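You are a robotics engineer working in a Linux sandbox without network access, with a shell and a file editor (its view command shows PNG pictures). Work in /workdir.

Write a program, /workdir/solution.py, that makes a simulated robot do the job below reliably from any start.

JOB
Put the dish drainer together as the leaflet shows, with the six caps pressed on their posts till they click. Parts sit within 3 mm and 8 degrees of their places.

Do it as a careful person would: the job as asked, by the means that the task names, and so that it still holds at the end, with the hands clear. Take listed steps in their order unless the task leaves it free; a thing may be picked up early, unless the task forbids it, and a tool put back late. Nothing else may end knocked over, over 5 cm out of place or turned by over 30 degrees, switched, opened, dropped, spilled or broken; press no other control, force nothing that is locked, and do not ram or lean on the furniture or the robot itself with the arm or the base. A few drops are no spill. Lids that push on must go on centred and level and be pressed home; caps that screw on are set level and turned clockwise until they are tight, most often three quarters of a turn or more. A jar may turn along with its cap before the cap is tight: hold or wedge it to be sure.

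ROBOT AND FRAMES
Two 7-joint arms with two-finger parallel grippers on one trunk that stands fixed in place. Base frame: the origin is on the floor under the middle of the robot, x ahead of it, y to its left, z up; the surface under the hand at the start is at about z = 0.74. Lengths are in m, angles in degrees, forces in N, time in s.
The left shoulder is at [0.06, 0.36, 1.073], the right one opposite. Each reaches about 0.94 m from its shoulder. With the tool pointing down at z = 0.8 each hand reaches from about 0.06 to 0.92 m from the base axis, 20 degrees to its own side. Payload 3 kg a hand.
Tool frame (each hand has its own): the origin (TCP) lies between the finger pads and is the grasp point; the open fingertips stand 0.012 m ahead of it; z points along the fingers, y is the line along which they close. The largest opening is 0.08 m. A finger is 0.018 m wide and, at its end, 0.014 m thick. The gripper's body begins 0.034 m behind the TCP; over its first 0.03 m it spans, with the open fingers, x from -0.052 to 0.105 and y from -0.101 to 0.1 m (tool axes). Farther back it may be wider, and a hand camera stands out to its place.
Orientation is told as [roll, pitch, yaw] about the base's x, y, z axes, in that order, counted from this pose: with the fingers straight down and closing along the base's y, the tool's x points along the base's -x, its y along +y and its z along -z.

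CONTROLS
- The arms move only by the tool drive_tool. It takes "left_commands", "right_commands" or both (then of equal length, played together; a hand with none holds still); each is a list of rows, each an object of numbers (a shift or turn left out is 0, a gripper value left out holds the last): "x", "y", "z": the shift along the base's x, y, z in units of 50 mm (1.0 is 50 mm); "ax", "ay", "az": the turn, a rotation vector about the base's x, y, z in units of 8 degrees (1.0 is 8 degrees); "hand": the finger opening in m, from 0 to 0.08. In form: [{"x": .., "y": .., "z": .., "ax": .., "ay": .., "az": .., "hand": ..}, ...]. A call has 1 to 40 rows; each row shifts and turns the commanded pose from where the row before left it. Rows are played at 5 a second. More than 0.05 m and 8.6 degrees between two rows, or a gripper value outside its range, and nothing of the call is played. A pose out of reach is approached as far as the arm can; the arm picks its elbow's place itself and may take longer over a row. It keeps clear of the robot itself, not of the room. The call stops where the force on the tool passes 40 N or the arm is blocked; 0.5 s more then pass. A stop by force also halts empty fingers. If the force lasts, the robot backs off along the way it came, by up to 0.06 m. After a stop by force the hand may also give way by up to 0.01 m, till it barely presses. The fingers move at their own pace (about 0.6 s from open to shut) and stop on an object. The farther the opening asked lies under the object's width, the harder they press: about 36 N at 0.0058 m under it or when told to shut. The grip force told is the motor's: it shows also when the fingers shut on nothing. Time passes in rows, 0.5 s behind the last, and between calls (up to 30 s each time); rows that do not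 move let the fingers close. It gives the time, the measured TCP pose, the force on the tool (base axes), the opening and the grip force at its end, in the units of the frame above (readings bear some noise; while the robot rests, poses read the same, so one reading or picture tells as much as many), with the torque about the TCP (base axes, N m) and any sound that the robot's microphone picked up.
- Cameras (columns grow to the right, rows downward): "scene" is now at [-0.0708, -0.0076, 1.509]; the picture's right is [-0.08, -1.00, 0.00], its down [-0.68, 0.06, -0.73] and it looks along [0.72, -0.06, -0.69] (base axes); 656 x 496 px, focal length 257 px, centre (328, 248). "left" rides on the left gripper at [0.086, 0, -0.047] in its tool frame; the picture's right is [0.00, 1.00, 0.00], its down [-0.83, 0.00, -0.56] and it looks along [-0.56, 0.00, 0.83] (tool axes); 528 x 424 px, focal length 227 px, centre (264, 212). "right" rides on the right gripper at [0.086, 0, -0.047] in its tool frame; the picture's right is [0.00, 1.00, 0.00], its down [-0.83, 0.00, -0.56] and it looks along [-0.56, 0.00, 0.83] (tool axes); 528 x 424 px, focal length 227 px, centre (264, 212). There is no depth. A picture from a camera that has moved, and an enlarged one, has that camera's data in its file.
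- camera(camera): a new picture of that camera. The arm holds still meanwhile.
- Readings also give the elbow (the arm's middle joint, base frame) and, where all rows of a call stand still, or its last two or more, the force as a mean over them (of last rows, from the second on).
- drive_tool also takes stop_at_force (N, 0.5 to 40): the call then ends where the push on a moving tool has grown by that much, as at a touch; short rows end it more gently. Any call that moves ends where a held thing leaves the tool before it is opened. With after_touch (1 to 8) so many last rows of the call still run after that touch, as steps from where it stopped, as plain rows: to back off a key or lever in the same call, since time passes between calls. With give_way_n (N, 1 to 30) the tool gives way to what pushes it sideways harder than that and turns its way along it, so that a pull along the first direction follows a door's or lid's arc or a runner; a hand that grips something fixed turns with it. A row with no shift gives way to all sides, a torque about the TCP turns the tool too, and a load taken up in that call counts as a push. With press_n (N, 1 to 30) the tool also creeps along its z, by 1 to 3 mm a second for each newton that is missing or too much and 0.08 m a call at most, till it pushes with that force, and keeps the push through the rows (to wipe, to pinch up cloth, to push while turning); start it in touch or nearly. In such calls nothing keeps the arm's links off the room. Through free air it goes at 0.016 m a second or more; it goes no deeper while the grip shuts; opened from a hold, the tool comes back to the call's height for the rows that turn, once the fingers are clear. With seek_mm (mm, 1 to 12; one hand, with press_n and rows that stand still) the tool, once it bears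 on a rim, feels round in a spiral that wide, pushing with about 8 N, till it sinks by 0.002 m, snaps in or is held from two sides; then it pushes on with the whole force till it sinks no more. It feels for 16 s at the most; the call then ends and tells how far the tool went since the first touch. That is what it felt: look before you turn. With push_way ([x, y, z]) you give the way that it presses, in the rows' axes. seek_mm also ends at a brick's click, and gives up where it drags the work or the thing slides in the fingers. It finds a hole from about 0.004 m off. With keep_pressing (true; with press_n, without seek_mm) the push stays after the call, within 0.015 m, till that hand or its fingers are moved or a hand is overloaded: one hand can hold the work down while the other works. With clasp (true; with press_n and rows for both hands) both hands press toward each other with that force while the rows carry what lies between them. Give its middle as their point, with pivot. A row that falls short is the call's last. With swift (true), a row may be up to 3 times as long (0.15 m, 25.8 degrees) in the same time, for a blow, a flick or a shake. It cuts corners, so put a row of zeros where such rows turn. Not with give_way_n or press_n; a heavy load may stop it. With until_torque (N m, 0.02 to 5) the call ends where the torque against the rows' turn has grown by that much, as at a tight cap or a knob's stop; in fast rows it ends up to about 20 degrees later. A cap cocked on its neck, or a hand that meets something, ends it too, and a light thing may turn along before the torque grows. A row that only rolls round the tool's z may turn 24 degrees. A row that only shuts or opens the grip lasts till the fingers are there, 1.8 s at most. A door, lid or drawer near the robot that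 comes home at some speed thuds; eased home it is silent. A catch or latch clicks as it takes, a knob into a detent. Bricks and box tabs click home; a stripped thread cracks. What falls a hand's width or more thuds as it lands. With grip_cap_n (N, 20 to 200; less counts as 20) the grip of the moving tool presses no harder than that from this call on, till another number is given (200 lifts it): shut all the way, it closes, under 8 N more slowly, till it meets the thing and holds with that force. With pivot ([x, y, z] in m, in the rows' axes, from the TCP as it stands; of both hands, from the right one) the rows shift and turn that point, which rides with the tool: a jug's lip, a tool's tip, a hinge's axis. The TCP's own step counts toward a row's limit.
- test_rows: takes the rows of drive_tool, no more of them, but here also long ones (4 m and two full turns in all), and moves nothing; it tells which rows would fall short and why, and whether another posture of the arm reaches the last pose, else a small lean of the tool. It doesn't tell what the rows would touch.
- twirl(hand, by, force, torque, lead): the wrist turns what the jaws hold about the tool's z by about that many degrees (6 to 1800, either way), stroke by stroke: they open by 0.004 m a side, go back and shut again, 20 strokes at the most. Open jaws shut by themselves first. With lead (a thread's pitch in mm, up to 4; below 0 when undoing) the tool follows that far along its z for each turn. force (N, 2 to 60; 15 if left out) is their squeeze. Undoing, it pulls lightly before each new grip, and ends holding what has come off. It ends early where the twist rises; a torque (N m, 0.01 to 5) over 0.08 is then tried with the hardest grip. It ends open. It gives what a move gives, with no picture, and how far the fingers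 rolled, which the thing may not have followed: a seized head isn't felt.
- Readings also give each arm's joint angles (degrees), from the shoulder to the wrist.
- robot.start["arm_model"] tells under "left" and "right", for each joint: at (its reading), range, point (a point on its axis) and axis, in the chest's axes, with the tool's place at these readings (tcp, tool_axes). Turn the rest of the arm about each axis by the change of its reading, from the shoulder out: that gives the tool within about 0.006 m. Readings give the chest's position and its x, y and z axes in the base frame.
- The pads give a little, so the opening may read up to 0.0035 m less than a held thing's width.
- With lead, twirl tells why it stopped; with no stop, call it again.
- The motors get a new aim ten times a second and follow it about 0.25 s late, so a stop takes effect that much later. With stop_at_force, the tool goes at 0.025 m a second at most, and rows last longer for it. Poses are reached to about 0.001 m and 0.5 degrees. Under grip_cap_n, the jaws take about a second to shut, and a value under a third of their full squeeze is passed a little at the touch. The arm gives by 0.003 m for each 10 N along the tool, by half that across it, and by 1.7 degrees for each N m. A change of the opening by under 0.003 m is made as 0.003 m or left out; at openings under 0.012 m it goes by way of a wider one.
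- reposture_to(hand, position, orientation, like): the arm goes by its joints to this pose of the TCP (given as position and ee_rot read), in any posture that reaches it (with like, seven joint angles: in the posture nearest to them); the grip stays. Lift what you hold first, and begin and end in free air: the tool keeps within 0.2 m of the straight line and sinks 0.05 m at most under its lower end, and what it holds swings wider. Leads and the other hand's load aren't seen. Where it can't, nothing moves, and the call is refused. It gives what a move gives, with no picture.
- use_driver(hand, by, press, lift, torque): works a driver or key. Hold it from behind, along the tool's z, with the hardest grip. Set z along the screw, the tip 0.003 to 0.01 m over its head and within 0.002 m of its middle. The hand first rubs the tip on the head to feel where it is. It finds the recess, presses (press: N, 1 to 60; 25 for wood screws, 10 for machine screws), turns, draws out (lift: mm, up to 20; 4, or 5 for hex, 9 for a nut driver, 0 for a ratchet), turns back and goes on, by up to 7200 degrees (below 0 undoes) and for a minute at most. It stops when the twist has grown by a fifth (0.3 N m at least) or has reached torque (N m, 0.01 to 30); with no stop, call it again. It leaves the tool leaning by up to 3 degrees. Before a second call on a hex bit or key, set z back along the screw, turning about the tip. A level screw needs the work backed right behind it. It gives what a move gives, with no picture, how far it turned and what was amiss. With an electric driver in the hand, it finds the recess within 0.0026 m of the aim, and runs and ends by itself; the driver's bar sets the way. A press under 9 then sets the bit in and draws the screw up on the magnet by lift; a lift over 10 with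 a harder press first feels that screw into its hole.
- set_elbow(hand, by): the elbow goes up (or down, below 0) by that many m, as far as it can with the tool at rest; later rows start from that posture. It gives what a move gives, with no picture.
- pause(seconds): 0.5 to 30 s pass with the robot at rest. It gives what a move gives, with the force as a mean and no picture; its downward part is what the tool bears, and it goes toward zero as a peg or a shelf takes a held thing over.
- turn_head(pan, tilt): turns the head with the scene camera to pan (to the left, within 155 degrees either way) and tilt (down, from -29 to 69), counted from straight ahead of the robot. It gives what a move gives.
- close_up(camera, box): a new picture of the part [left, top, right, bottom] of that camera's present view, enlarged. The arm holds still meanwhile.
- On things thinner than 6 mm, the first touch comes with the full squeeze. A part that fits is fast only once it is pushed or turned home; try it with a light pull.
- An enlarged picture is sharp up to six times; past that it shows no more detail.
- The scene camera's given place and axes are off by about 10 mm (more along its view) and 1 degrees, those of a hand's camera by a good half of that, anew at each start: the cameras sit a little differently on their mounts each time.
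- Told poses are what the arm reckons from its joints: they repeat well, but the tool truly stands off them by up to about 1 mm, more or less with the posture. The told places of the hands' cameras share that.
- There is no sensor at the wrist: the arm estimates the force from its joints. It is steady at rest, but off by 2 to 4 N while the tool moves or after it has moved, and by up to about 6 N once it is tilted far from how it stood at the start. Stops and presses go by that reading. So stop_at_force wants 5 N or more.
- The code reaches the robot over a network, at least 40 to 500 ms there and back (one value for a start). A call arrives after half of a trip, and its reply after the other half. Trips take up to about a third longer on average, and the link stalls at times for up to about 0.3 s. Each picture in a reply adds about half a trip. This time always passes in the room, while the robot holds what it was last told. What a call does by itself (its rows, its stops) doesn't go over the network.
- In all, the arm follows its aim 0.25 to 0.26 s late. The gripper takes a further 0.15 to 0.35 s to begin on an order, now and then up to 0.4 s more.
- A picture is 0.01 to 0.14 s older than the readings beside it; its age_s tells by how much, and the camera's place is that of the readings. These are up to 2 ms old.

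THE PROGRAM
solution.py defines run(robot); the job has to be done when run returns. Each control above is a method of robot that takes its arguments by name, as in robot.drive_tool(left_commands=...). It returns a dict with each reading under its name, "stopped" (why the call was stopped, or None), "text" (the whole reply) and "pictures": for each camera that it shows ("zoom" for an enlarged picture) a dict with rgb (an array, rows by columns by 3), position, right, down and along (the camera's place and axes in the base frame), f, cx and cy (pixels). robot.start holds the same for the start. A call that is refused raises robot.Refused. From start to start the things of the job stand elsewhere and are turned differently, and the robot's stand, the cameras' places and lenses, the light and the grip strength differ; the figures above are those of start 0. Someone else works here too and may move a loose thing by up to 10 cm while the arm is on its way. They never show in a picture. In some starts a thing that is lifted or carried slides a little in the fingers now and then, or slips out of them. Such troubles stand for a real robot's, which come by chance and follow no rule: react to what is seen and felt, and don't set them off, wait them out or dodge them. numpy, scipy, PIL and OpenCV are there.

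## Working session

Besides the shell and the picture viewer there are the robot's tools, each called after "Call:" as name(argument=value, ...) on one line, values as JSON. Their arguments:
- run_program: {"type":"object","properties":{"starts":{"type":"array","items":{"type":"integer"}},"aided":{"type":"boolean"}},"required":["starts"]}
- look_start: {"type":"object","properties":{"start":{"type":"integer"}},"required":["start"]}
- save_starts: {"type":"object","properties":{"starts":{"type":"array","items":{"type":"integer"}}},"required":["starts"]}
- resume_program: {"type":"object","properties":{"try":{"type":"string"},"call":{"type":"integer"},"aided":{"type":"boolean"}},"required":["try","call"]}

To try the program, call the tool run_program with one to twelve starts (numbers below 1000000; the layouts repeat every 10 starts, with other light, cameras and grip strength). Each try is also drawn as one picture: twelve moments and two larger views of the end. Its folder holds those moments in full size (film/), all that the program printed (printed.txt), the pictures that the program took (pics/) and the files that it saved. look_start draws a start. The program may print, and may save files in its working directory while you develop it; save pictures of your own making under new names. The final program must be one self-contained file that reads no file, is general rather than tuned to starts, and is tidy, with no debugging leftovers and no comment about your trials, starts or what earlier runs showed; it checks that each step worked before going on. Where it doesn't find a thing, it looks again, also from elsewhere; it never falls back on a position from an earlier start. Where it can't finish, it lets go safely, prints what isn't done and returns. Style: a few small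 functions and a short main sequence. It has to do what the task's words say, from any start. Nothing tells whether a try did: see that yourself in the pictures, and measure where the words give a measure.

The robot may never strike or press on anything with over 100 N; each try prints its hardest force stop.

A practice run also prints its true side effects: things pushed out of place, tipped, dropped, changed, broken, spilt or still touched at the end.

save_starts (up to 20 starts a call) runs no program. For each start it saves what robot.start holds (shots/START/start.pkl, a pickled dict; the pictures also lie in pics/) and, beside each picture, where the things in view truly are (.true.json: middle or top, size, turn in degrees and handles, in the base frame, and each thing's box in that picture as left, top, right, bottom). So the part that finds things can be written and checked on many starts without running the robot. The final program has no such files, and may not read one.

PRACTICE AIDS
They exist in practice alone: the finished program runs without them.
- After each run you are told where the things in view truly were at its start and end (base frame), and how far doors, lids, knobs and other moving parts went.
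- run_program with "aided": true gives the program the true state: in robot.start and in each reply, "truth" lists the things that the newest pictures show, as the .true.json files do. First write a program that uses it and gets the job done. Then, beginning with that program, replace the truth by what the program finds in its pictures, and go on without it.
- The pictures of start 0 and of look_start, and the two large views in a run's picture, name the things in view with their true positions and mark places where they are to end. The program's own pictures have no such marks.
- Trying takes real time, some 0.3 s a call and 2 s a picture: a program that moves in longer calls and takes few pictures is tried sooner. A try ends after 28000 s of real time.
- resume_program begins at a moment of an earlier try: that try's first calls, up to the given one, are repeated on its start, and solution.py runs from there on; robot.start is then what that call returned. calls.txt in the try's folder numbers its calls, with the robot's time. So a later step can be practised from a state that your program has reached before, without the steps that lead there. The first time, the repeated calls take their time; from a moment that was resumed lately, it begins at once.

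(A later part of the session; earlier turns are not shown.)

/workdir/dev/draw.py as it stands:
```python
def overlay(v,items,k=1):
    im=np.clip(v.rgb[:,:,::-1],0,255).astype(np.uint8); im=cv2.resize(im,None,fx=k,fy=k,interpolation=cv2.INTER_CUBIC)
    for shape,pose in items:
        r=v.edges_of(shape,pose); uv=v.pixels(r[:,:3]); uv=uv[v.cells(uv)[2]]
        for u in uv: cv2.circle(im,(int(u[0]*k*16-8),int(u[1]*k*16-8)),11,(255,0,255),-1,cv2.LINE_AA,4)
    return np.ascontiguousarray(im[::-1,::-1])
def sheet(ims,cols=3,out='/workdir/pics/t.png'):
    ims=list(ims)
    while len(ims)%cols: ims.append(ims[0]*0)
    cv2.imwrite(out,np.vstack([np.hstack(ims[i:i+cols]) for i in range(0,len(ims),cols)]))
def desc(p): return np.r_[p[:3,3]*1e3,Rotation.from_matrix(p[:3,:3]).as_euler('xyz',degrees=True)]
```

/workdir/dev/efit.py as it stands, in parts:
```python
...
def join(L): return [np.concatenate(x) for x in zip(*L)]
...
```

```bash
cd /workdir && cat src/c_arm.py; grep -h "  tray" runs/029_*/log.txt | cut -c1-160 | head -60
```

```text
# ---------------------------------------------------------------- the arms

MOUNT = frame(0.0857, 0, -0.0476, pitch=-34.26) @ frame(yaw=90)
PALM = np.array([((-0.022, -0.102, -0.060), (0.022, 0.102, -0.034)),
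                 ((-0.032, -0.102, -0.100), (0.032, 0.102, -0.060)),
                 ((-0.052, -0.018, -0.085), (-0.020, 0.018, -0.038)),
                 ((0.020, -0.020, -0.110), (0.100, 0.020, -0.060)),
                 ((0.066, -0.021, -0.070), (0.110, 0.021, -0.034)),
                 ((-0.050, -0.050, -0.260), (0.050, 0.050, -0.100))])
FINGER = np.array([((-0.009, 0.000, -0.007), (0.009, 0.0155, 0.012)),
                   ((-0.011, 0.006, -0.017), (0.011, 0.022, -0.007)),
                   ((-0.012, 0.010, -0.036), (0.012, 0.029, -0.017))])
PALM_CORNERS = np.array([corner for box in PALM for corner in product(*box.T)])


class Trouble(Exception):
    """A step did not go as planned; `part` may no longer be where it was seen."""

    def __init__(self, text, part=None):
        super().__init__(text)
        self.part = part


class Stuck(Exception):
    """The job can't go on."""


def finger_boxes(opening):
    boxes = FINGER + (0, opening / 2, 0)
    return np.vstack([boxes, np.sort(boxes * (1, -1, 1), axis=1)])


def fingertips(tool, opening):
    """The height of the fingers' lowest corner."""
    boxes = finger_boxes(opening)
    return tool[2, 3] + np.minimum(*(boxes.transpose(1, 0, 2) * tool[2, :3])).sum(1).min()


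def step_between(start, end):
    """The shift and the rotation vector, in degrees, from one pose to another."""
    return end[:3, 3] - start[:3, 3], Rotation.from_matrix(end[:3, :3] @ start[:3, :3].T).as_rotvec(degrees=True)


def between(start, end, share):
    shift, turn = step_between(start, end)
    pose = frame(*start[:3, 3] + share * shift)
    pose[:3, :3] = Rotation.from_rotvec(share * turn, degrees=True).as_matrix() @ start[:3, :3]
    return pose


def distance(a, b):
    return norm(a[:3, 3] - b[:3, 3])


class Arm:
    """One arm: its readings, its commanded pose (`aim`), its camera and what it holds."""

    def __init__(self, robot, name, side):
        self.robot, self.name, self.side = robot, name, side
        self.shoulder = np.array([0.06, 0.36 * side, 1.073])
        self.home = hand(0.40, 0.42 * side, 1.02)
        self.mount, self.gain, self.bias, self.wall = MOUNT, np.ones(3), np.zeros(3), -1.0
        self.load = self.grip = self.hold = self.source = None
        self.refused, self.jams, self.snapped = [], 0, False
        self.note(robot.start)
        self.aim, self.opening = self.pose, 0.08

    def note(self, reply):
        roll, pitch, yaw = reply[f"{self.name}_ee_rot"]
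        self.pose = hand(*reply[f"{self.name}_position"] + self.bias, yaw, pitch, roll)
        self.width, self.text = reply[f"{self.name}_width"], reply["text"]
        self.snapped |= "snap" in reply["text"] or "click" in reply["text"]

    def rows(self, poses, pace, turning):
        rows = []
        for last, pose in zip([self.aim, *poses], poses):
            shift, turn = step_between(last, pose)
            count = int(max(norm(shift) / pace, norm(turn) / turning)) + 1
            values = np.r_[shift / 0.05, turn / 8] / count
            rows += [dict(zip(("x", "y", "z", "ax", "ay", "az"), values.tolist()), hand=self.opening)] * count
        return rows

    def drive(self, *poses, pace=0.04, **options):
        """Moves through these poses, `pace` m a row. True if it got to the last."""
        rows = self.rows([*poses, poses[-1]], pace, 7.5)
        for first in range(0, len(rows), 40):
            reply = self.robot.drive_tool(**{f"{self.name}_commands": rows[first:first + 40]}, **options)
            self.note(reply)
            if reply["stopped"]:
                self.aim = self.pose
                return False
        arrived = distance(self.pose, poses[-1]) < 0.015
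        self.aim = poses[-1] if arrived else self.pose
        return arrived

    def could_drive(self, poses):
        reply = self.robot.test_rows(**{f"{self.name}_commands": self.rows(poses, 1.0, 90)})
        if "every row is in reach" not in reply["text"]: log('  TEST', tdesc(poses[-1]), reply["text"][:400])
        return "every row is in reach" in reply["text"]

    def fingers(self, opening):
        self.opening = opening
        self.drive(self.aim, self.aim)

    def holding(self):
        least = 0.0 if self.grip.rough else self.grip.width - 0.0035
        return max(0.0012, least) < self.width < self.grip.width + 0.0005

    def look(self, points=None):
        """A picture, enlarged around the points if any are given. It also tells where the tool is."""
        if points is None:
            picture = self.robot.camera(camera=self.name)["pictures"][self.name]
        else:
            whole = self.robot.start["pictures"][self.name]
            size = np.array(whole["rgb"].shape[1::-1])
            local = apply(inv(self.pose @ self.mount), points[:, :3])
            pixels = np.clip(size / 2 + whole["f"] * local[:, :2] / np.maximum(local[:, 2:], 0.01), 0, size)
            half = size / 2 * np.clip(((np.ptp(pixels, axis=0) + 70) / size).max(), 0.3, 1)
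            centre = np.clip((pixels.min(0) + pixels.max(0)) / 2, half, size - half)
            box = np.r_[centre - half, centre + half].round().astype(int).tolist()
            picture = self.robot.close_up(camera=self.name, box=box)["pictures"]["zoom"]
        view = View(picture, self)
        self.bias = self.bias + view.tool[:3, 3] - self.pose[:3, 3]
        self.pose = view.tool
        self.aim = between(self.aim, self.pose, 0.4 if distance(self.aim, self.pose) < 0.002 else 1.0)
        return view

    def wrist(self, pose):
        """Where the wrist's middle is, with the arm stretched toward this tool pose."""
        flange = apply(pose, (0, 0, -0.207))
        back = self.shoulder - flange
        return flange + 0.088 * unit(back - pose[:3, 2] * (back @ pose[:3, 2]))

    def spare_reach(self, pose):
        return 0.7194 - norm(self.wrist(pose) - self.shoulder)

    def wound(self, pose):
        """The angle of the last joint at this tool pose; it can go from -209 to 119."""
        x, y, _ = self.wrist(pose) - self.shoulder
        return (self.side * (heading(pose) - np.degrees(np.arctan2(y, x))) + 225) % 360 - 225

    def spare_side(self, pose):
        """How far the hand stays from whatever stands beside the table's right edge."""
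        return min(apply(pose, PALM_CORNERS)[:, 1].min(), self.wrist(pose)[1] - 0.08) - self.wall

    def reaches(self, pose, spare=0.006):
        return (self.spare_reach(pose) > spare and -188 < self.wound(pose) < 98 and self.spare_side(pose) > 0
                and not any(distance(pose, other) < 0.03 and norm(pose - other) < 0.4 for other in self.refused))

    def room(self, pose, opening, obstacles):
        """The least gap between the hand at this pose and the table or the spheres given."""
        local = apply(inv(pose), obstacles[:, :3])
        near = norm(local - (0, 0, -0.06), axis=1) < 0.17
        boxes, points = np.vstack([PALM, finger_boxes(opening)]), local[near, None]
        outside = np.maximum(np.maximum(boxes[:, 0] - points, points - boxes[:, 1]), 0)
        return min((norm(outside, axis=2) - obstacles[near, 3:]).min(initial=0.03),
                   (norm(obstacles[:, :3] - self.wrist(pose), axis=1) - obstacles[:, 3]).min(initial=1) - 0.07,
                   apply(pose, PALM_CORNERS)[:, 2].min() - TABLE - 0.006)
  tray mat [-0.01 -0.56 -0.18  0.   -0.   -0.03] 0.68 0.66
  tray mat [-1.46 -2.94 -0.27  0.   -0.    0.01] 0.68 0.14
  tray mat [ 0.19 -0.83  0.07  0.   -0.   -0.01] 0.65 0.61
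  tray mat [ 0.55  1.93 -0.18 -0.   -0.   -0.03] 0.7 0.51
  tray pan [ 0.63 -4.89 -1.03  0.   -0.    0.33] 0.41 0.31
  tray pan [ 0.58 -4.87 -0.71 -0.   -0.    0.33] 0.41 0.31
  tray pan [ 0.1  -2.71 -1.23  0.   -0.    0.33] 0.42 0.36
  tray mat [-0.2   0.8   0.07 -0.   -0.    0.03] 0.63 0.6
  tray mat [ 0.08  0.6   0.01 -0.   -0.    0.02] 0.64 0.62
  tray mat [-0.43 -1.29  0.68  0.   -0.    0.05] 0.62 0.42
  tray pan [ 0.77 -0.21 -0.42  0.    0.    0.09] 0.82 0.71
  tray mat [-0.83 -2.59 -0.27 -0.   -0.   -0.08] 0.61 0.25
  tray mat [ 1.69  0.28  0.46  0.    0.   -0.05] 0.47 0.46
  tray pan [-9.4  -0.11 -0.07 -0.   -0.   -0.18] 0.44 0.17
  tray pan [ 0.38 -0.01 -2.63 -0.   -0.    1.07] 0.49 0.31
  tray pan [ 0.6  -2.   -1.78  0.   -0.    0.04] 0.46 0.44
  tray pan [ 0.21 -0.28 -0.76  0.   -0.   -0.09] 0.54 0.53
  tray pan [ 1.14 -2.46 -2.28  0.    0.   -0.1 ] 0.58 0.31
  tray mat [-0.83  2.02 -0.64  0.   -0.   -0.07] 0.61 0.35
  tray pan [ 0.08 -1.93  0.23 -0.    0.   -0.16] 0.6 0.43
  tray mat [ 1.53 -1.05  0.98  0.    0.   -0.06] 0.61 0.4
  tray mat [-0.22  0.34 -1.36 -0.   -0.   -0.05] 0.72 0.68
  tray mat [-0.19  0.29 -1.7  -0.   -0.   -0.05] 0.71 0.67
  tray mat [-0.47 -2.91  0.51  0.    0.   -0.08] 0.58 0.54
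  tray mat [-0.39 -1.66  0.09 -0.   -0.   -0.02] 0.62 0.34
  tray mat [ 0.17 -1.89 -0.1  -0.   -0.    0.02] 0.66 0.57
```

```bash
cd /workdir && cat dev/show.py | head -50; python3 dev/show.py 029_start106 166,170,171,172,173,174 3; grep -E "^  pan " runs/029_start106/log.txt | cut -c1-80 | awk '{printf "%s | ", $0} NR%2==0{print ""}' | tail -24
```

```text
# show.py RUN ids [cols] [raw] : overlays of the parts as known at the NEXT view
exec(open('/workdir/dev/stub.py').read())
L=load(sys.argv[1]); ims=[]; mode=sys.argv[4] if len(sys.argv)>4 else ''
for i in map(int,sys.argv[2].split(',')):
    v=getview(L,i); j=i+1
    while j<len(L['views']) and L['views'][j]['call']==L['views'][j-1]['call']+1: j+=1
    nxt=L['views'][j] if j<len(L['views']) and mode!='final' else None
    E=nxt['parts'] if nxt else L['parts']; items=[]
    for e in E:
        p=Part(KINDS[e[0]],e[1])
        if nxt and e[3] and v.d['hold'] is not None: p.pose=v.tool@nxt['hold']
        items.append((p.shape,p.pose))
    im=overlay(v,[] if mode=='raw' else items); cv2.putText(im,f"{i} c{v.d['call']}",(5,18),0,.6,(0,255,255),2); ims.append(im)
sheet(ims,int(sys.argv[3]) if len(sys.argv)>3 else 3)
  pan 66 [ 0.25 -0.59  0.37  0.   -0.   -0.03] 0.61 |   pan 70 [ 1.3   3.66  0.28  0.   -0.    0.28] 0.3 | 
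  pan 72 [ 0.29  0.47  1.82  0.   -0.   -0.21] 0.55 |   pan 86 [ 5.39 -0.53  0.06  0.    0.   -1.08] 0.26 | 
  pan 88 [2.43 0.94 0.41 0.   0.   0.43] 0.46 |   pan 92 [-4.61  0.71 -0.    0.    0.    0.31] 0.48 | 
  pan 94 [-0.57  0.54  0.21 -0.   -0.    0.03] 0.39 |   pan 98 [ 1.39 -3.08  0.09 -0.   -0.    0.15] 0.61 | 
  pan 100 [ 0.35 -0.07 -0.25 -0.   -0.    0.16] 0.65 |   pan 104 [-1.14 -0.02 -0.12  0.   -0.   -0.16] 0.46 | 
  pan 106 [ 0.21  0.07 -0.02  0.    0.    0.02] 0.44 |   pan 108 [-0.04 -1.31  0.05 -0.    0.   -0.12] 0.5 | 
  pan 110 [-0.08  0.02  0.03 -0.    0.    0.12] 0.45 |   pan 112 [ 0.31  0.26 -0.07  0.   -0.   -0.03] 0.46 | 
  pan 114 [-0.16 -0.22  0.01  0.    0.    0.06] 0.44 |   pan 116 [ 0.01  0.23  0.01  0.    0.   -0.01] 0.45 | 
  pan 118 [-0.16 -0.27 -0.05  0.   -0.   -0.05] 0.47 |   pan 120 [-0.27  0.23  0.1  -0.    0.   -0.03] 0.33 | 
  pan 122 [-0.22 -0.03  0.06 -0.    0.    0.03] 0.32 |   pan 124 [ 0.04  0.12  0.04 -0.    0.    0.01] 0.34 | 
  pan 126 [-0.24  0.74  0.02 -0.    0.    0.08] 0.37 |   pan 128 [ 0.55  7.35 -0.04  0.    0.   -0.2 ] 0.73 | 
  pan 130 [-1.1   0.68 -0.06  0.    0.   -0.51] 0.62 |   pan 134 [ 1.74 -5.68  0.36 -0.   -0.    0.36] 0.65 | 
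  pan 136 [-0.42 -0.11  0.19 -0.   -0.    0.03] 0.64 |   pan 140 [-0.79  0.2   0.18 -0.   -0.   -0.02] 0.67 | 
  pan 142 [-0.14  0.04  0.17 -0.   -0.   -0.03] 0.67 |   pan 146 [-1.06 -0.    0.02 -0.   -0.    0.06] 0.56 | 
  pan 148 [-0.23 -0.14  0.04 -0.   -0.   -0.03] 0.6 |   pan 152 [-0.55  0.11  0.11 -0.   -0.   -0.06] 0.55 | 
  pan 154 [-0.03 -0.19  0.06 -0.    0.   -0.05] 0.59 |   pan 158 [-0.85  0.83 -0.08 -0.    0.   -0.1 ] 0.58 | 
  pan 160 [-0.25  0.04 -0.04 -0.    0.   -0.  ] 0.57 |   pan 164 [ 0.17 -1.73 -0.07 -0.    0.   -0.01] 0.51 | 
  pan 166 [-0.16  0.02 -0.08 -0.   -0.    0.05] 0.49 |   pan 170 [ 0.47  0.01 -0.01 -0.   -0.   -0.18] 0.18 | 
  pan 172 [ 0.87  4.68 -0.14  0.    0.   -0.55] 0.24 |   pan 192 [ 0.29  1.08 -0.13  0.   -0.   -1.21] 0.3 | 
  pan 194 [ 0.17 -0.42 -0.21  0.   -0.   -0.09] 0.31 |   pan 196 [ 0.24 -0.22 -0.24  0.   -0.    0.  ] 0.31 | 
  pan 198 [ 0.08 -0.29 -0.26  0.    0.   -0.15] 0.39 |   pan 222 [-0.36  0.74  0.08  0.    0.    0.14] 0.45 | 
  pan 224 [-0.08  0.06  0.1   0.    0.    0.08] 0.45 |   pan 226 [-0.11  1.4   0.07 -0.   -0.   -0.03] 0.48 | 
  pan 247 [-0.41 -0.21 -0.07  0.    0.    0.11] 0.51 |   pan 249 [ 0.2  -0.29 -0.03 -0.    0.   -0.08] 0.44 | 
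  pan 253 [ 0.21 -0.08 -0.11 -0.    0.   -0.01] 0.44 |   pan 255 [-0.29 -0.09 -0.09 -0.    0.   -0.01] 0.39 | 
```

View /workdir/pics/t.png

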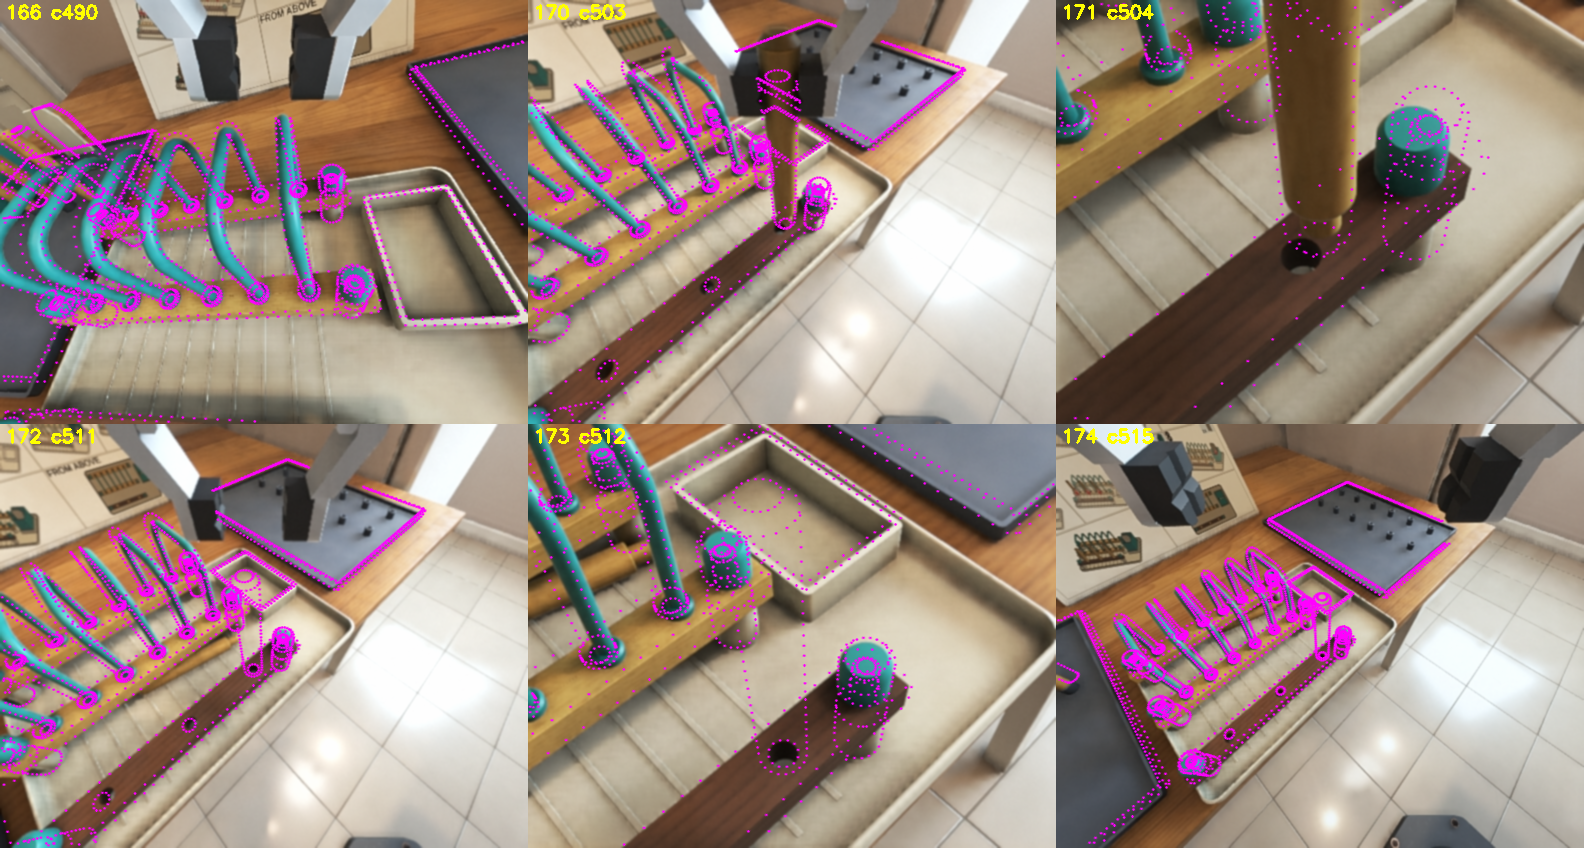

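```bash
cd /workdir && cat dev/hooks.py | head -120; cat dev/stub.py; head -30 runs/029_start106/log.txt | cut -c1-200
```

```text
# ================================================================ dev hooks
import pickle as _pickle, time as _time, traceback as _tb, types as _types
np.set_printoptions(precision=2, suppress=True, linewidth=200)
def desc(p): return np.r_[p[:3,3]*1e3,Rotation.from_matrix(p[:3,:3]).as_euler('xyz',degrees=True)]
def tdesc(p): return desc(p@np.diag([-1.,1,-1,1]))
_LOG={'views':[],'states':[]}
_calls=[0]; _T0=_time.time(); _CAP=4200; _OVER=[]
import sys,io; _OUT=io.StringIO()
class _Spy:
    def __init__(s,r): s._r=r; s.start=r.start; s.Refused=r.Refused
    def __getattr__(s,n):
        f=getattr(s._r,n)
        def g(**k):
            _calls[0]+=1
            if _time.time()-_T0>_CAP and not _OVER: _OVER.append(1); raise Stuck('DEV time cap')
            r=f(**k)
            if r.get('stopped'): print('   call',_calls[0],'t',r.get('clock'),'STOP',str(r['stopped'])[:150])
            t=r['text'].lower()
            for w in ('click','thud','crack','sound','heard'):
                if w in t: i=t.index(w); print('   call',_calls[0],'SOUND',r.get('heard')); break
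            return r
        return g
_vinit=View.__init__
def _vi(s,picture,arm):
    _vinit(s,picture,arm); s.id=len(_LOG['views'])
    d={k:v for k,v in picture.items() if k!='rgb'}; d['png']=cv2.imencode('.png',picture['rgb'])[1].tobytes()
    d.update(hand=arm.name,width=arm.width,mount=arm.mount,call=_calls[0],hold=arm.hold if arm.load else None,
             parts=[(p.kind.name,p.pose,p.place,p is arm.load) for p in _B[0].parts])
    _LOG['views'].append(d)
View.__init__=_vi
_B=[None]
_binit=Bench.__init__
def _bi(s,robot): _binit(s,robot); _B[0]=s
Bench.__init__=_bi
_cal=calibrate
def calibrate(arm,views,parts):
    try: _cal(arm,views,parts)
    finally: print('cal',arm.name,[v.id for v in views],desc(inv(MOUNT)@arm.mount),arm.gain,np.array([[support([v],p.shape,p.pose) for p in parts] for v in views]).mean(1))
_run=run
def run(robot):
    t=_time.time(); _so=sys.stdout; sys.stdout=_OUT
    try: _run(_Spy(robot))
    except Exception: print(_tb.format_exc())
    finally:
        _LOG['parts']=[(p.kind.name,p.pose,p.place) for p in _B[0].parts]
        _LOG['fixed']=_B[0].fixed; _LOG['front']=_B[0].front; _LOG['mounts']=[a.mount for a in _B[0].arms]; _LOG['gains']=[a.gain for a in _B[0].arms]; _LOG['wall']=_B[0].right.wall
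        _pickle.dump(_LOG,open('log.pkl','wb')); open('log.txt','w').write(_OUT.getvalue()); sys.stdout=_so; print('calls',_calls[0],'views',len(_LOG['views']),'real',round(_time.time()-t),'mounted',len(_B[0].mounted()),'troubles',_OUT.getvalue().count('TROUBLE'),_OUT.getvalue()[-70:].split('\n')[-2])
def log(*a): print(*a)
_RESUME=None
def checkpoint(bench,todo):
    if not bench.mounted(): return
    _LOG['states'].append(dict(call=_calls[0],fixed=bench.fixed.round(4).tolist(),front=float(bench.front),parts=[(p.kind.name,p.pose.tolist(),None if p.place is None else p.place.tolist(),p.stray) for p in bench.parts],
        arms=[dict(gain=a.gain.tolist(),mount=a.mount.tolist(),bias=a.bias.tolist(),aim=a.aim.tolist(),wall=float(a.wall),opening=float(a.opening)) for a in bench.arms]))
def restore(bench,todo):
    if _RESUME is None: return False
    K={k.name:k for k in (PLATE_RAIL,CUP_RAIL,CAP,HOOP,PEG,HOLDER,DIVIDER,PAN,MAT)}
    bench.parts=[Part(K[e[0]],np.array(e[1]),None if e[2] is None else np.array(e[2]),snapped=e[2] is not None,stray=len(e)>3 and e[3]) for e in _RESUME['parts']]
    bench.fixed=np.array(_RESUME['fixed']); bench.front=_RESUME['front']
    todo[:]=[pl for pl in todo if not any(np.allclose(pl.pose,p.place) for p in bench.mounted())]
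    for a,d in zip(bench.arms,_RESUME['arms']):
        for k,v in d.items(): setattr(a,k,np.array(v) if isinstance(v,list) else v)
    bench.left.robot.start.setdefault('pictures',{})
    for h in ('left','right'): bench.left.robot.start['pictures'][h]=dict(f=226.8,rgb=np.zeros((424,528,3)))
    _calls[0]=_RESUME['call']
    return True
def force(arm): return arm.text[arm.text.index(arm.name+'_ft'):].split('\n')[0].split(':')[1]
import sys,types,pickle,glob,json,time,numpy as np,cv2
exec(''.join(open(f).read() for f in sorted(glob.glob('/workdir/src/[a-z]_*.py'))),globals())
np.set_printoptions(precision=2,suppress=True,linewidth=180)
def mkarm(cal=(0,)*6,w=.08):
    c=np.array(cal)*1e-3
    return types.SimpleNamespace(mount=MOUNT@twist(np.r_[c[:3],-c[3:]]),width=w,name='x',gain=np.ones(3))
exec(open('/workdir/dev/draw.py').read(),globals())
KINDS={k.name:k for k in (PLATE_RAIL,CUP_RAIL,CAP,HOOP,PEG,HOLDER,DIVIDER,PAN,MAT)}
BAL=[True]
def load(run):
    run=glob.glob(f'/workdir/runs/{run}*')[0] if not run.startswith('/') else run
    L=pickle.load(open(run+'/log.pkl','rb'))
    if 'gains' not in L:
        G=pickle.load(open('/workdir/dev/grey.pkl','rb')); L['gains']=[74/(G.get((run[-11:],h),78)-4) for h in ('left','right')]
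    return L
def getview(L,i,final=True):
    d=dict(L['views'][i]); d['rgb']=cv2.imdecode(np.frombuffer(d['png'],np.uint8),1)
    arm=types.SimpleNamespace(mount=L['mounts'][d['hand']=='right'] if final else d['mount'],width=d['width'],name=d['hand'],gain=L['gains'][d['hand']=='right'] if BAL[0] else np.ones(3))
    v=View(d,arm); v.d=d; return v
def getparts(entries): return [Part(KINDS[e[0]],e[1],e[2]) for e in entries]
def tdesc(p): return desc(p@np.diag([-1.,1,-1,1]))
def dots(v,shape,pose,k=2):
    im=overlay(v,[],k)[::-1,::-1].copy(); rows=v.edges_of(shape,pose); pts,pl,su=v.trace(rows,.0008); m,px=misses(v,pts,pl)
    for u,s_,mm,p_ in zip(v.pixels(pts),su,m,px): cv2.circle(im,(int(u[0]*k),int(u[1]*k)),2,(0,255,0) if s_>.5 and abs(mm)<max(.0005,.8*p_) else (0,0,255) if s_<.5 else (255,0,0),-1)
    return im[::-1,::-1]
cal right [1, 2, 3, 4, 5, 6, 7] [-2.21 -2.03 16.1  -0.06  0.94 -0.94] [0.9  0.83 0.76] [0.39 0.62 0.49 0.38 0.42 0.45 0.43]
cal left [11, 12, 13, 14, 15, 16, 17] [-5.08 -5.1   2.13  0.02  0.24 -0.1 ] [1.01 1.01 0.96] [0.76 0.76 0.79 0.77 0.78 0.83 0.81]
  pan 23 [ 0.95 -0.03 -0.06 -0.    0.    0.15] 0.72
pulled [ 4.4  -0.46  0.17  0.    0.   -0.07] 0.7100526
 plate rail left call 59 cost 5.9 0.0 [627.4  339.88 759.96   0.    -0.   -89.77] 0.028 0.0 put [724.14  51.   787.66  -0.     0.   -89.77]
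  follow [25] [-0.27 -0.3  -0.03  0.    0.   -0.03] 0.73
  grasp 26 [-0.13  0.08  0.09  0.13  0.06  0.15] 0.52
  width 0.0214
  way 0.6 0.0 0.0 [724.14  51.14 787.75  -0.    -0.06 -89.77]
  pan 27 [ 0.59 -0.72 -0.17  0.   -0.    0.24] 0.61
  hold [-0.   -0.28  0.    0.29 -0.08 -0.28] 0.63 loose [-0.06  0.05  0.2  -0.04  0.13 -0.04] 0.64
  seat [27, 28] [-0.03 -0.05 -0.    0.   -0.    0.01]
  correct [ 0.12 -0.43 -0.11  0.21 -0.09  0.2 ]
  short 0.0 [-0.19 -0.46]  [-2.0, -1.0, 2.5]
  pan 29 [-0.21  0.14  0.16  0.    0.   -0.07] 0.73
  inspect [29, 30] [-0.17 -0.27 -0.01  0.    0.    0.21] 0.79 [-0.18 -0.22  0.    0.06  0.06  0.23] 0.8
 plate rail left call 78 cost 6.5 0.0 [681.46 290.   760.02  -0.     0.    90.21] 0.036 0.0 put [646.32  50.12 787.65  -0.     0.   -89.6 ]
  follow [31] [-0.05 -0.6  -0.78  0.   -0.   -0.05] 0.95
  grasp 32 [-0.81 -0.66 -0.24  0.3   0.18 -0.02] 0.96
  width 0.0214
  way 0.5 0.0 0.0 [646.32  50.93 787.41  -0.    -0.18 -89.6 ]
  pan 33 [-0.29 -0.06 -0.14 -0.   -0.   -0.02] 0.78
  hold [-0.19 -0.27 -0.   -0.15  0.57 -0.15] 0.44 loose [ 0.02 -0.13 -0.41 -0.01 -0.32  0.11] 0.49
  seat [33, 34] [ 0.08  0.07  0.    0.   -0.    0.02]
  correct [-0.04  0.35 -0.13 -0.02  0.62 -0.2 ]
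  short 0.1 [0.29 0.19]  [-1.6, -0.1, 1.6]
  pan 35 [ 0.26  0.11  0.08  0.    0.   -0.03] 0.74
  inspect [35, 36] [ 0.29 -0.23 -0.13  0.    0.   -0.06] 0.62 [ 0.09 -0.21 -0.12  0.03  0.89 -0.05] 0.62
slide cup rail [735.32 315.5  745.05  -0.    -0.     0.16] [-70.    -0.19   0.  ] left [722.62 317.8  771.05   0.     0.   -14.84] 0.0 1.7 call 95
  follow [37] [ 0.88 -0.13 -0.32  0.   -0.   -0.03] 0.87
```

```bash
cd /workdir && cat src/b_vision.py
```

```text
# ---------------------------------------------------------------- seeing

def ramp(value, low, high):
    return np.clip((value - low) / (high - low), 0, 1)


def colour_maps(rgb):
    """How well each pixel matches each of the six colours."""
    red, green, blue = np.log(rgb + 4).transpose(2, 0, 1)
    warm, gold = red - green, green - blue
    wood = ramp(warm + gold, 0.45, 0.7)
    yellow = ramp(gold - warm, 0.17, 0.33) * ramp(warm, 0.0, 0.1) * ramp(gold, 0.35, 0.5) * ramp(green, 3.2, 3.8)
    glaring = ramp(gold - warm, 0.0, 0.12) * ramp(warm + gold, 0.15, 0.4) * ramp(green, 3.8, 4.6)
    return np.stack([
        np.maximum(ramp(warm, -0.15, -0.4), 0.45 * ramp(warm, -0.03, -0.13) * ramp(gold - warm, 0.05, 0.15)),
        np.maximum(yellow, 0.45 * glaring),
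        ramp(gold - warm, 0.09, 0.0) * np.maximum(ramp(warm, 0.16, 0.3) * ramp(green, 2.7, 3.3), 0.45 * ramp(warm, 0.0, 0.1)),
        ramp(warm, 0.3, 0.2) * ramp(warm, -0.2, -0.1) * ramp(gold, 0.55, 0.4) * ramp(green + 2 * gold, 4.5, 4.9),
        1 - wood, wood])


class View:
    """A picture of a hand camera, with the pose of the tool when it was taken."""

    def __init__(self, picture, arm):
        told = frame(*picture["position"])
        axes = np.column_stack([picture[axis] for axis in ("right", "down", "along")])
        told[:3, :3] = Rotation.from_matrix(axes).as_matrix()
        self.arm, self.tool = arm, told @ inv(MOUNT)
        self.focal, self.centre = picture["f"], np.array([picture["cx"], picture["cy"]])
        self.rgb = cv2.GaussianBlur(picture["rgb"].astype(np.float32), (0, 0), 0.7)
        self.size = np.array(self.rgb.shape[1::-1])
        self.clear = np.ones(self.rgb.shape[:2], np.uint8)
        for box in finger_boxes(arm.width + 0.002):
            corners = self.pixels(apply(self.tool, np.maximum(list(product(*box.T)), (0.004, -1, -1))))
            cv2.fillConvexPoly(self.clear, cv2.convexHull(corners.astype(np.int32)), 0)

    @cached_property
    def colours(self):
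        return colour_maps(self.rgb * self.arm.gain)

    @property
    def camera(self):
        return self.tool @ self.arm.mount

    def pixels(self, points):
        local = apply(inv(self.camera), points)
        return self.centre + self.focal * local[..., :2] / np.maximum(local[..., 2:], 0.005)

    def cells(self, pixels):
        """Row and column of these pixels, and whether each is in the picture and off the fingers."""
        column, row = np.moveaxis(np.clip(pixels, 0, self.size - 1).astype(int), -1, 0)
        return row, column, ((pixels > 2) & (pixels < self.size - 2)).all(-1) & (self.clear[row, column] > 0)

    def colour_at(self, points, colour):
        row, column, seen = self.cells(self.pixels(points))
        return self.colours[colour, row, column] * seen, seen

    def cover(self, spheres):
        """Leaves what these spheres hide out of all searches."""
        for pixel, depth, radius in zip(self.pixels(spheres[:, :3]), apply(inv(self.camera), spheres[:, :3])[:, 2], spheres[:, 3]):
            if depth > 0.02:
                cv2.circle(self.clear, pixel.astype(int).tolist(), int(self.focal * radius / depth) + 1, 0, -1)

    def edges_of(self, shape, pose):
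        return moved(shape, pose)(self.camera[:3, 3])

    def trace(self, rows, reach):
        """Looks across each model edge for the real one, about `reach` far.

        Gives the model points in view, for each the plane through the camera and the edge found
        (its normal, in camera axes), and how sure each find is.
        """
        rows = rows[self.cells(self.pixels(rows[:, :3]))[2]]
        points = rows[:, :3]
        if not len(rows):
            return points, points, np.zeros(0)
        start = self.pixels(points)
        way = unit(self.pixels(points + 1e-4 * rows[:, 3:6]) - start)
        across = way[:, ::-1] * (-1, 1)
        across *= np.where(dot(across, self.pixels(points + 1e-4 * rows[:, 6:9]) - start) < 0, -1, 1)[:, None]
        spread = np.clip(reach * self.focal / apply(inv(self.camera), points)[:, 2], 1.2, 30)
        steps = np.arange(-round(2.4 * spread.max()) - 4, round(2.4 * spread.max()) + 5) / 2
        line = start[:, None] + steps[:, None] * across[:, None]
        strip = sum(cv2.remap(self.rgb, (line + side * way[:, None] - 0.5).astype(np.float32), None,
                              cv2.INTER_LINEAR, borderMode=cv2.BORDER_REPLICATE) for side in (-1, 0, 1)) / 3
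        row, column, seen = self.cells(line)
        match = self.colours[rows[:, 11:].astype(int), row, column]
        change = (strip[:, 2:] - strip[:, :-2])[:, 2:-2]
        deeper = np.minimum(np.arange(6, len(steps)) + round(self.focal / 120), len(steps) - 1)
        slope, inside, outside = norm(change, axis=2), np.maximum(match[:, 6:], match[:, deeper]), match[:, :-6]
        sure = ramp(inside, -0.05, 0.45) * ramp(slope, 2, 7) * seen[:, 3:-3]
        sure *= np.where((rows[:, 10:11] > 0) & (change.sum(2) < 0), 0, 1)
        sure[:, 1:-1] *= (slope[:, 1:-1] >= slope[:, 2:]) & (slope[:, 1:-1] > slope[:, :-2])
        sure[:, [0, -1]] = 0
        merit = sure * np.sqrt(slope) * (1 + inside) * (1 - 0.75 * rows[:, 9:10] * outside)
        merit *= np.exp(-0.5 * (steps[3:-3] / spread[:, None]) ** 2)
        each, best = np.arange(len(rows)), merit.argmax(1).clip(1, merit.shape[1] - 2)
        before, peak, after = (slope[each, best + k] for k in (-1, 0, 1))
        offset = steps[3:-3][best] + np.clip(0.25 * (before - after) / np.minimum(before - 2 * peak + after, -1e-6), -1, 1)
        found = (start + offset[:, None] * across - self.centre) / self.focal
        return points, unit(np.c_[across, -dot(across, found)]), sure[each, best]


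def misses(view, points, planes):
    """How far model points lie off their edges, and the size of a pixel at each."""
    local = apply(inv(view.camera), points)
    return dot(local, planes), local[:, 2] / view.focal


def weights(miss, pixel, sure, reach):
    return sure / (1 + (miss / np.maximum(0.35 * reach, 0.5 * pixel)) ** 2) ** 2 / (0.0002 ** 2 + pixel ** 2)


def leverage(view, points, planes, pivot):
    """How the misses grow with a twist of the points in the frame `pivot`."""
    normals = planes @ (inv(pivot) @ view.camera)[:3, :3].T
    return np.c_[normals, np.cross(apply(inv(pivot), points), normals)]


def prior(freedom):
    """Weights for six spreads: three shifts in mm, three turns in degrees."""
    return (np.maximum(freedom, 1e-4) * np.repeat([0.001, np.pi / 180], 3)) ** -2.0


def support(views, shape, pose):
    """The share of a shape's edges in view that the pictures bear out."""
    hits = []
    for view in views:
        points, planes, sure = view.trace(view.edges_of(shape, pose), 0.0008)
        miss, pixel = misses(view, points, planes)
        hits += list(sure * (abs(miss) < np.maximum(0.0005, 0.8 * pixel)))
    return sum(hits) / (len(hits) + 6)


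def fit(views, shape, pose, freedom, pivot=None, reach=0.003):
    """Moves a pose, as far as its freedom in the frame `pivot` lets it, onto the edges seen."""
    pivot = frame(*pose[:3, 3]) if pivot is None else pivot
    local, stiffness, total = inv(pivot) @ pose, prior(freedom), np.zeros(6)
    for now in np.geomspace(reach, 0.0006, 6):
        start = pose
        traces = [(view, *view.trace(view.edges_of(shape, pose), now)) for view in views]
        for _ in range(3):
            matrix, pull = np.diag(stiffness), stiffness * total
            for view, points, planes, sure in traces:
                points = apply(pose @ inv(start), points)
                miss, pixel = misses(view, points, planes)
                lever = leverage(view, points, planes, pivot)
                weighted = lever.T * weights(miss, pixel, sure, now)
                matrix, pull = matrix + weighted @ lever, pull + weighted @ miss
            total = total - np.linalg.solve(matrix, pull)
            pose = pivot @ twist(total) @ local
    return pose, support(views, shape, pose)


def scores(views, shape, pose, shifts, margin):
    """Two scores for each shift of a pose, from the pixels `margin` to both sides of its edges.

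    The first tells whether the part's colour ends at its outline, the second whether the
    picture changes across all of its edges.
    """
    total, count = 0.0, 0.0
    for view in views:
        rows = thinned(view.edges_of(shape, pose), 120)
        sight = rows[:, :3] - view.camera[:3, 3]
        step = unit(np.cross(rows[:, 3:6], sight))
        step *= (np.sign(dot(step, rows[:, 6:9])) * np.maximum(margin, 1.2 * norm(sight, axis=1) / view.focal))[:, None]
        inner, outer = (view.cells(view.pixels(rows[:, :3] + side * step + shifts[:, None])) for side in (1, -1))
        inside, outside = (view.colours[rows[:, 11].astype(int), row, column] for row, column, _ in (inner, outer))
        change = norm(view.rgb[inner[:2]] - view.rgb[outer[:2]], axis=-1)
        counted = np.array([rows[:, 9], np.ones(len(rows))])[:, None]
        used = counted * (inner[2] & outer[2])
        total = total + (used * [inside - 0.8 * outside - 0.2, inside * ramp(change, 3, 30)]).sum(2)
        count = count + np.maximum(used.sum(2), 0.5 * counted.sum(2)) + 1
    return total / count


def grid(half, step):
    ticks = step * np.arange(-round(half / step), round(half / step) + 1)
    return np.array([(x, y, 0) for x in ticks for y in ticks])


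def search(views, shape, poses, shifts, margin):
    """The best shift of each pose, as (score, pose), best first."""
    found = []
    for pose in poses:
        score = (0.6, 0.4) @ scores(views, shape, pose, shifts, margin)
        found.append((score.max(), frame(*shifts[score.argmax()]) @ pose))
    return sorted(found, key=lambda entry: -entry[0])
```

```bash
cd /workdir && for f in runs/02[6-9]_*/log.txt; do grep -H "^cal right" $f | sed -E 's/runs\///; s/\/log.txt:cal right \[[0-9, ]*\]//' ; done | python3 -c "
import sys,re,numpy as np
for l in sys.stdin:
    n=l.split()[0]; a=[np.array(x.split(),float) for x in re.findall(r'\[([^\]]*)\]',l)]
    print(n,a[0].round(1),round(a[2].mean(),2),round(a[2].min(),2))
" | sort -k9 | awk '{print}' | python3 -c "
import sys
L=sys.stdin.read().split('\n')[:-1]
L.sort(key=lambda l: float(l.split()[-2]))
print('\n'.join(L[:14])); print('...'); print('\n'.join(L[-3:])); print(len(L))
"; for f in runs/02[6-9]_*/log.txt; do grep -H "^cal left" $f | sed -E 's/runs\///; s/\/log.txt:cal left \[[0-9, ]*\]//' ; done | python3 -c "
import sys,re,numpy as np
R=[]
for l in sys.stdin:
    n=l.split()[0]; a=[np.array(x.split(),float) for x in re.findall(r'\[([^\]]*)\]',l)]
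    R.append((a[2].mean(),n,a[0]))
R.sort(key=lambda r:r[0])
for r in R[:5]: print(r[1],r[2].round(1),round(r[0],2))
A=np.array([r[2] for r in R]); print(A.std(0),abs(A).max(0))
"
```

```text
...

0Traceback (most recent call last):
  File "<string>", line 5, in <module>
    print(n,a[0].round(1),round(a[2].mean(),2),round(a[2].min(),2))
                                ~^^^
IndexError: list index out of range
Traceback (most recent call last):
  File "<string>", line 6, in <module>
    R.append((a[2].mean(),n,a[0]))
              ~^^^
IndexError: list index out of range
```

```bash
cd /workdir && cat > dev/t40.py <<'E'
import re,glob,numpy as np
np.set_printoptions(precision=1,suppress=True,linewidth=200)
for side in ('right','left'):
    R=[]
    for f in sorted(glob.glob('/workdir/runs/02[2-9]_*/log.txt')):
        for l in open(f):
            if l.startswith('cal '+side):
                a=[np.array(x.replace(',',' ').split(),float) for x in re.findall(r'\[([^\]]*)\]',l)]
                if len(a)>=3: R.append((a[-1].mean(),a[-1].min(),f.split('/')[3],a[1],len(a[0])))
    R.sort(key=lambda r:r[0]); print(side,len(R))
    for r in R[:10]: print(r[2],r[3],round(r[0],2),round(r[1],2),r[4])
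    A=np.array([r[3] for r in R]); print('median support',np.median([r[0] for r in R]),'std',A.std(0),'max',abs(A).max(0), 'sorted |z|',np.sort(abs(A[:,2]))[-6:])
E
python3 dev/t40.py; python3 dev/show.py 029_start106 0,1,2,3,4,5,6,7,8 3
```

```text
right 67
029_start106 [-2.2 -2.  16.1 -0.1  0.9 -0.9] 0.45 0.38 7
026_start51 [-5.8 -5.4 10.3  0.2  0.1 -0.3] 0.61 0.37 7
027_start62 [-2.9 -3.9 -1.9  0.3  0.8 -1.1] 0.63 0.56 7
028_start80 [ 3.5 -7.9 -2.9  0.1 -0.1 -0.2] 0.63 0.59 7
028_start76 [ 3.1 -1.1 -4.5  0.1  0.  -0.3] 0.64 0.59 7
029_start111 [-2.6  1.6  8.7  0.8  0.5  0.5] 0.64 0.6 7
028_start77 [ -3.4  -0.4 -20.7   0.3   0.   -0.1] 0.65 0.55 7
023_start33 [ -2.2   2.5 -15.    0.2  -0.4  -0.1] 0.65 0.61 7
023_start32 [ -0.7  -1.6 -10.9   0.1  -0.3   0.5] 0.66 0.62 7
023_start34 [ 0.1  2.2  8.2  0.7 -0.3 -0.6] 0.66 0.65 7
median support 0.687142857142857 std [3.5 4.1 7.3 0.4 0.4 0.5] max [ 8.8  9.6 20.7  0.8  1.1  1.1] sorted |z| [13.  14.  15.  15.6 16.1 20.7]
left 67
026_start49 [-0.6 -0.4 -5.2  0.  -0.2  0.6] 0.77 0.72 7
029_start106 [-5.1 -5.1  2.1  0.   0.2 -0.1] 0.79 0.76 7
027_start68 [-2.8 -1.6 -8.7 -0.1  0.8  0.1] 0.8 0.74 7
022_start36 [-1.1 -5.  -4.5  0.1 -0.1 -0.2] 0.8 0.76 7
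023_start36 [-1.5 -5.1 -4.4  0.1  0.  -0.4] 0.81 0.73 7
029_start107 [-2.2  1.5  8.1 -0.4  0.   0.3] 0.82 0.77 7
028_start75 [-8.4 -0.8  8.1  0.2 -0.8 -0.1] 0.83 0.75 7
028_start79 [-2.2 -0.6 -3.6  0.3 -0.6  0.3] 0.84 0.82 7
026_start45 [-1.1  1.2  8.2  0.  -0.1  0.2] 0.84 0.79 7
022_start38 [-2.   2.3  3.5  0.2 -0.4 -0.3] 0.85 0.8 7
median support 0.9071428571428573 std [3.5 3.5 7.  0.3 0.4 0.4] max [ 8.4  7.8 16.1  0.7  0.8  0.9] sorted |z| [12.7 13.5 13.8 14.4 15.9 16.1]
```

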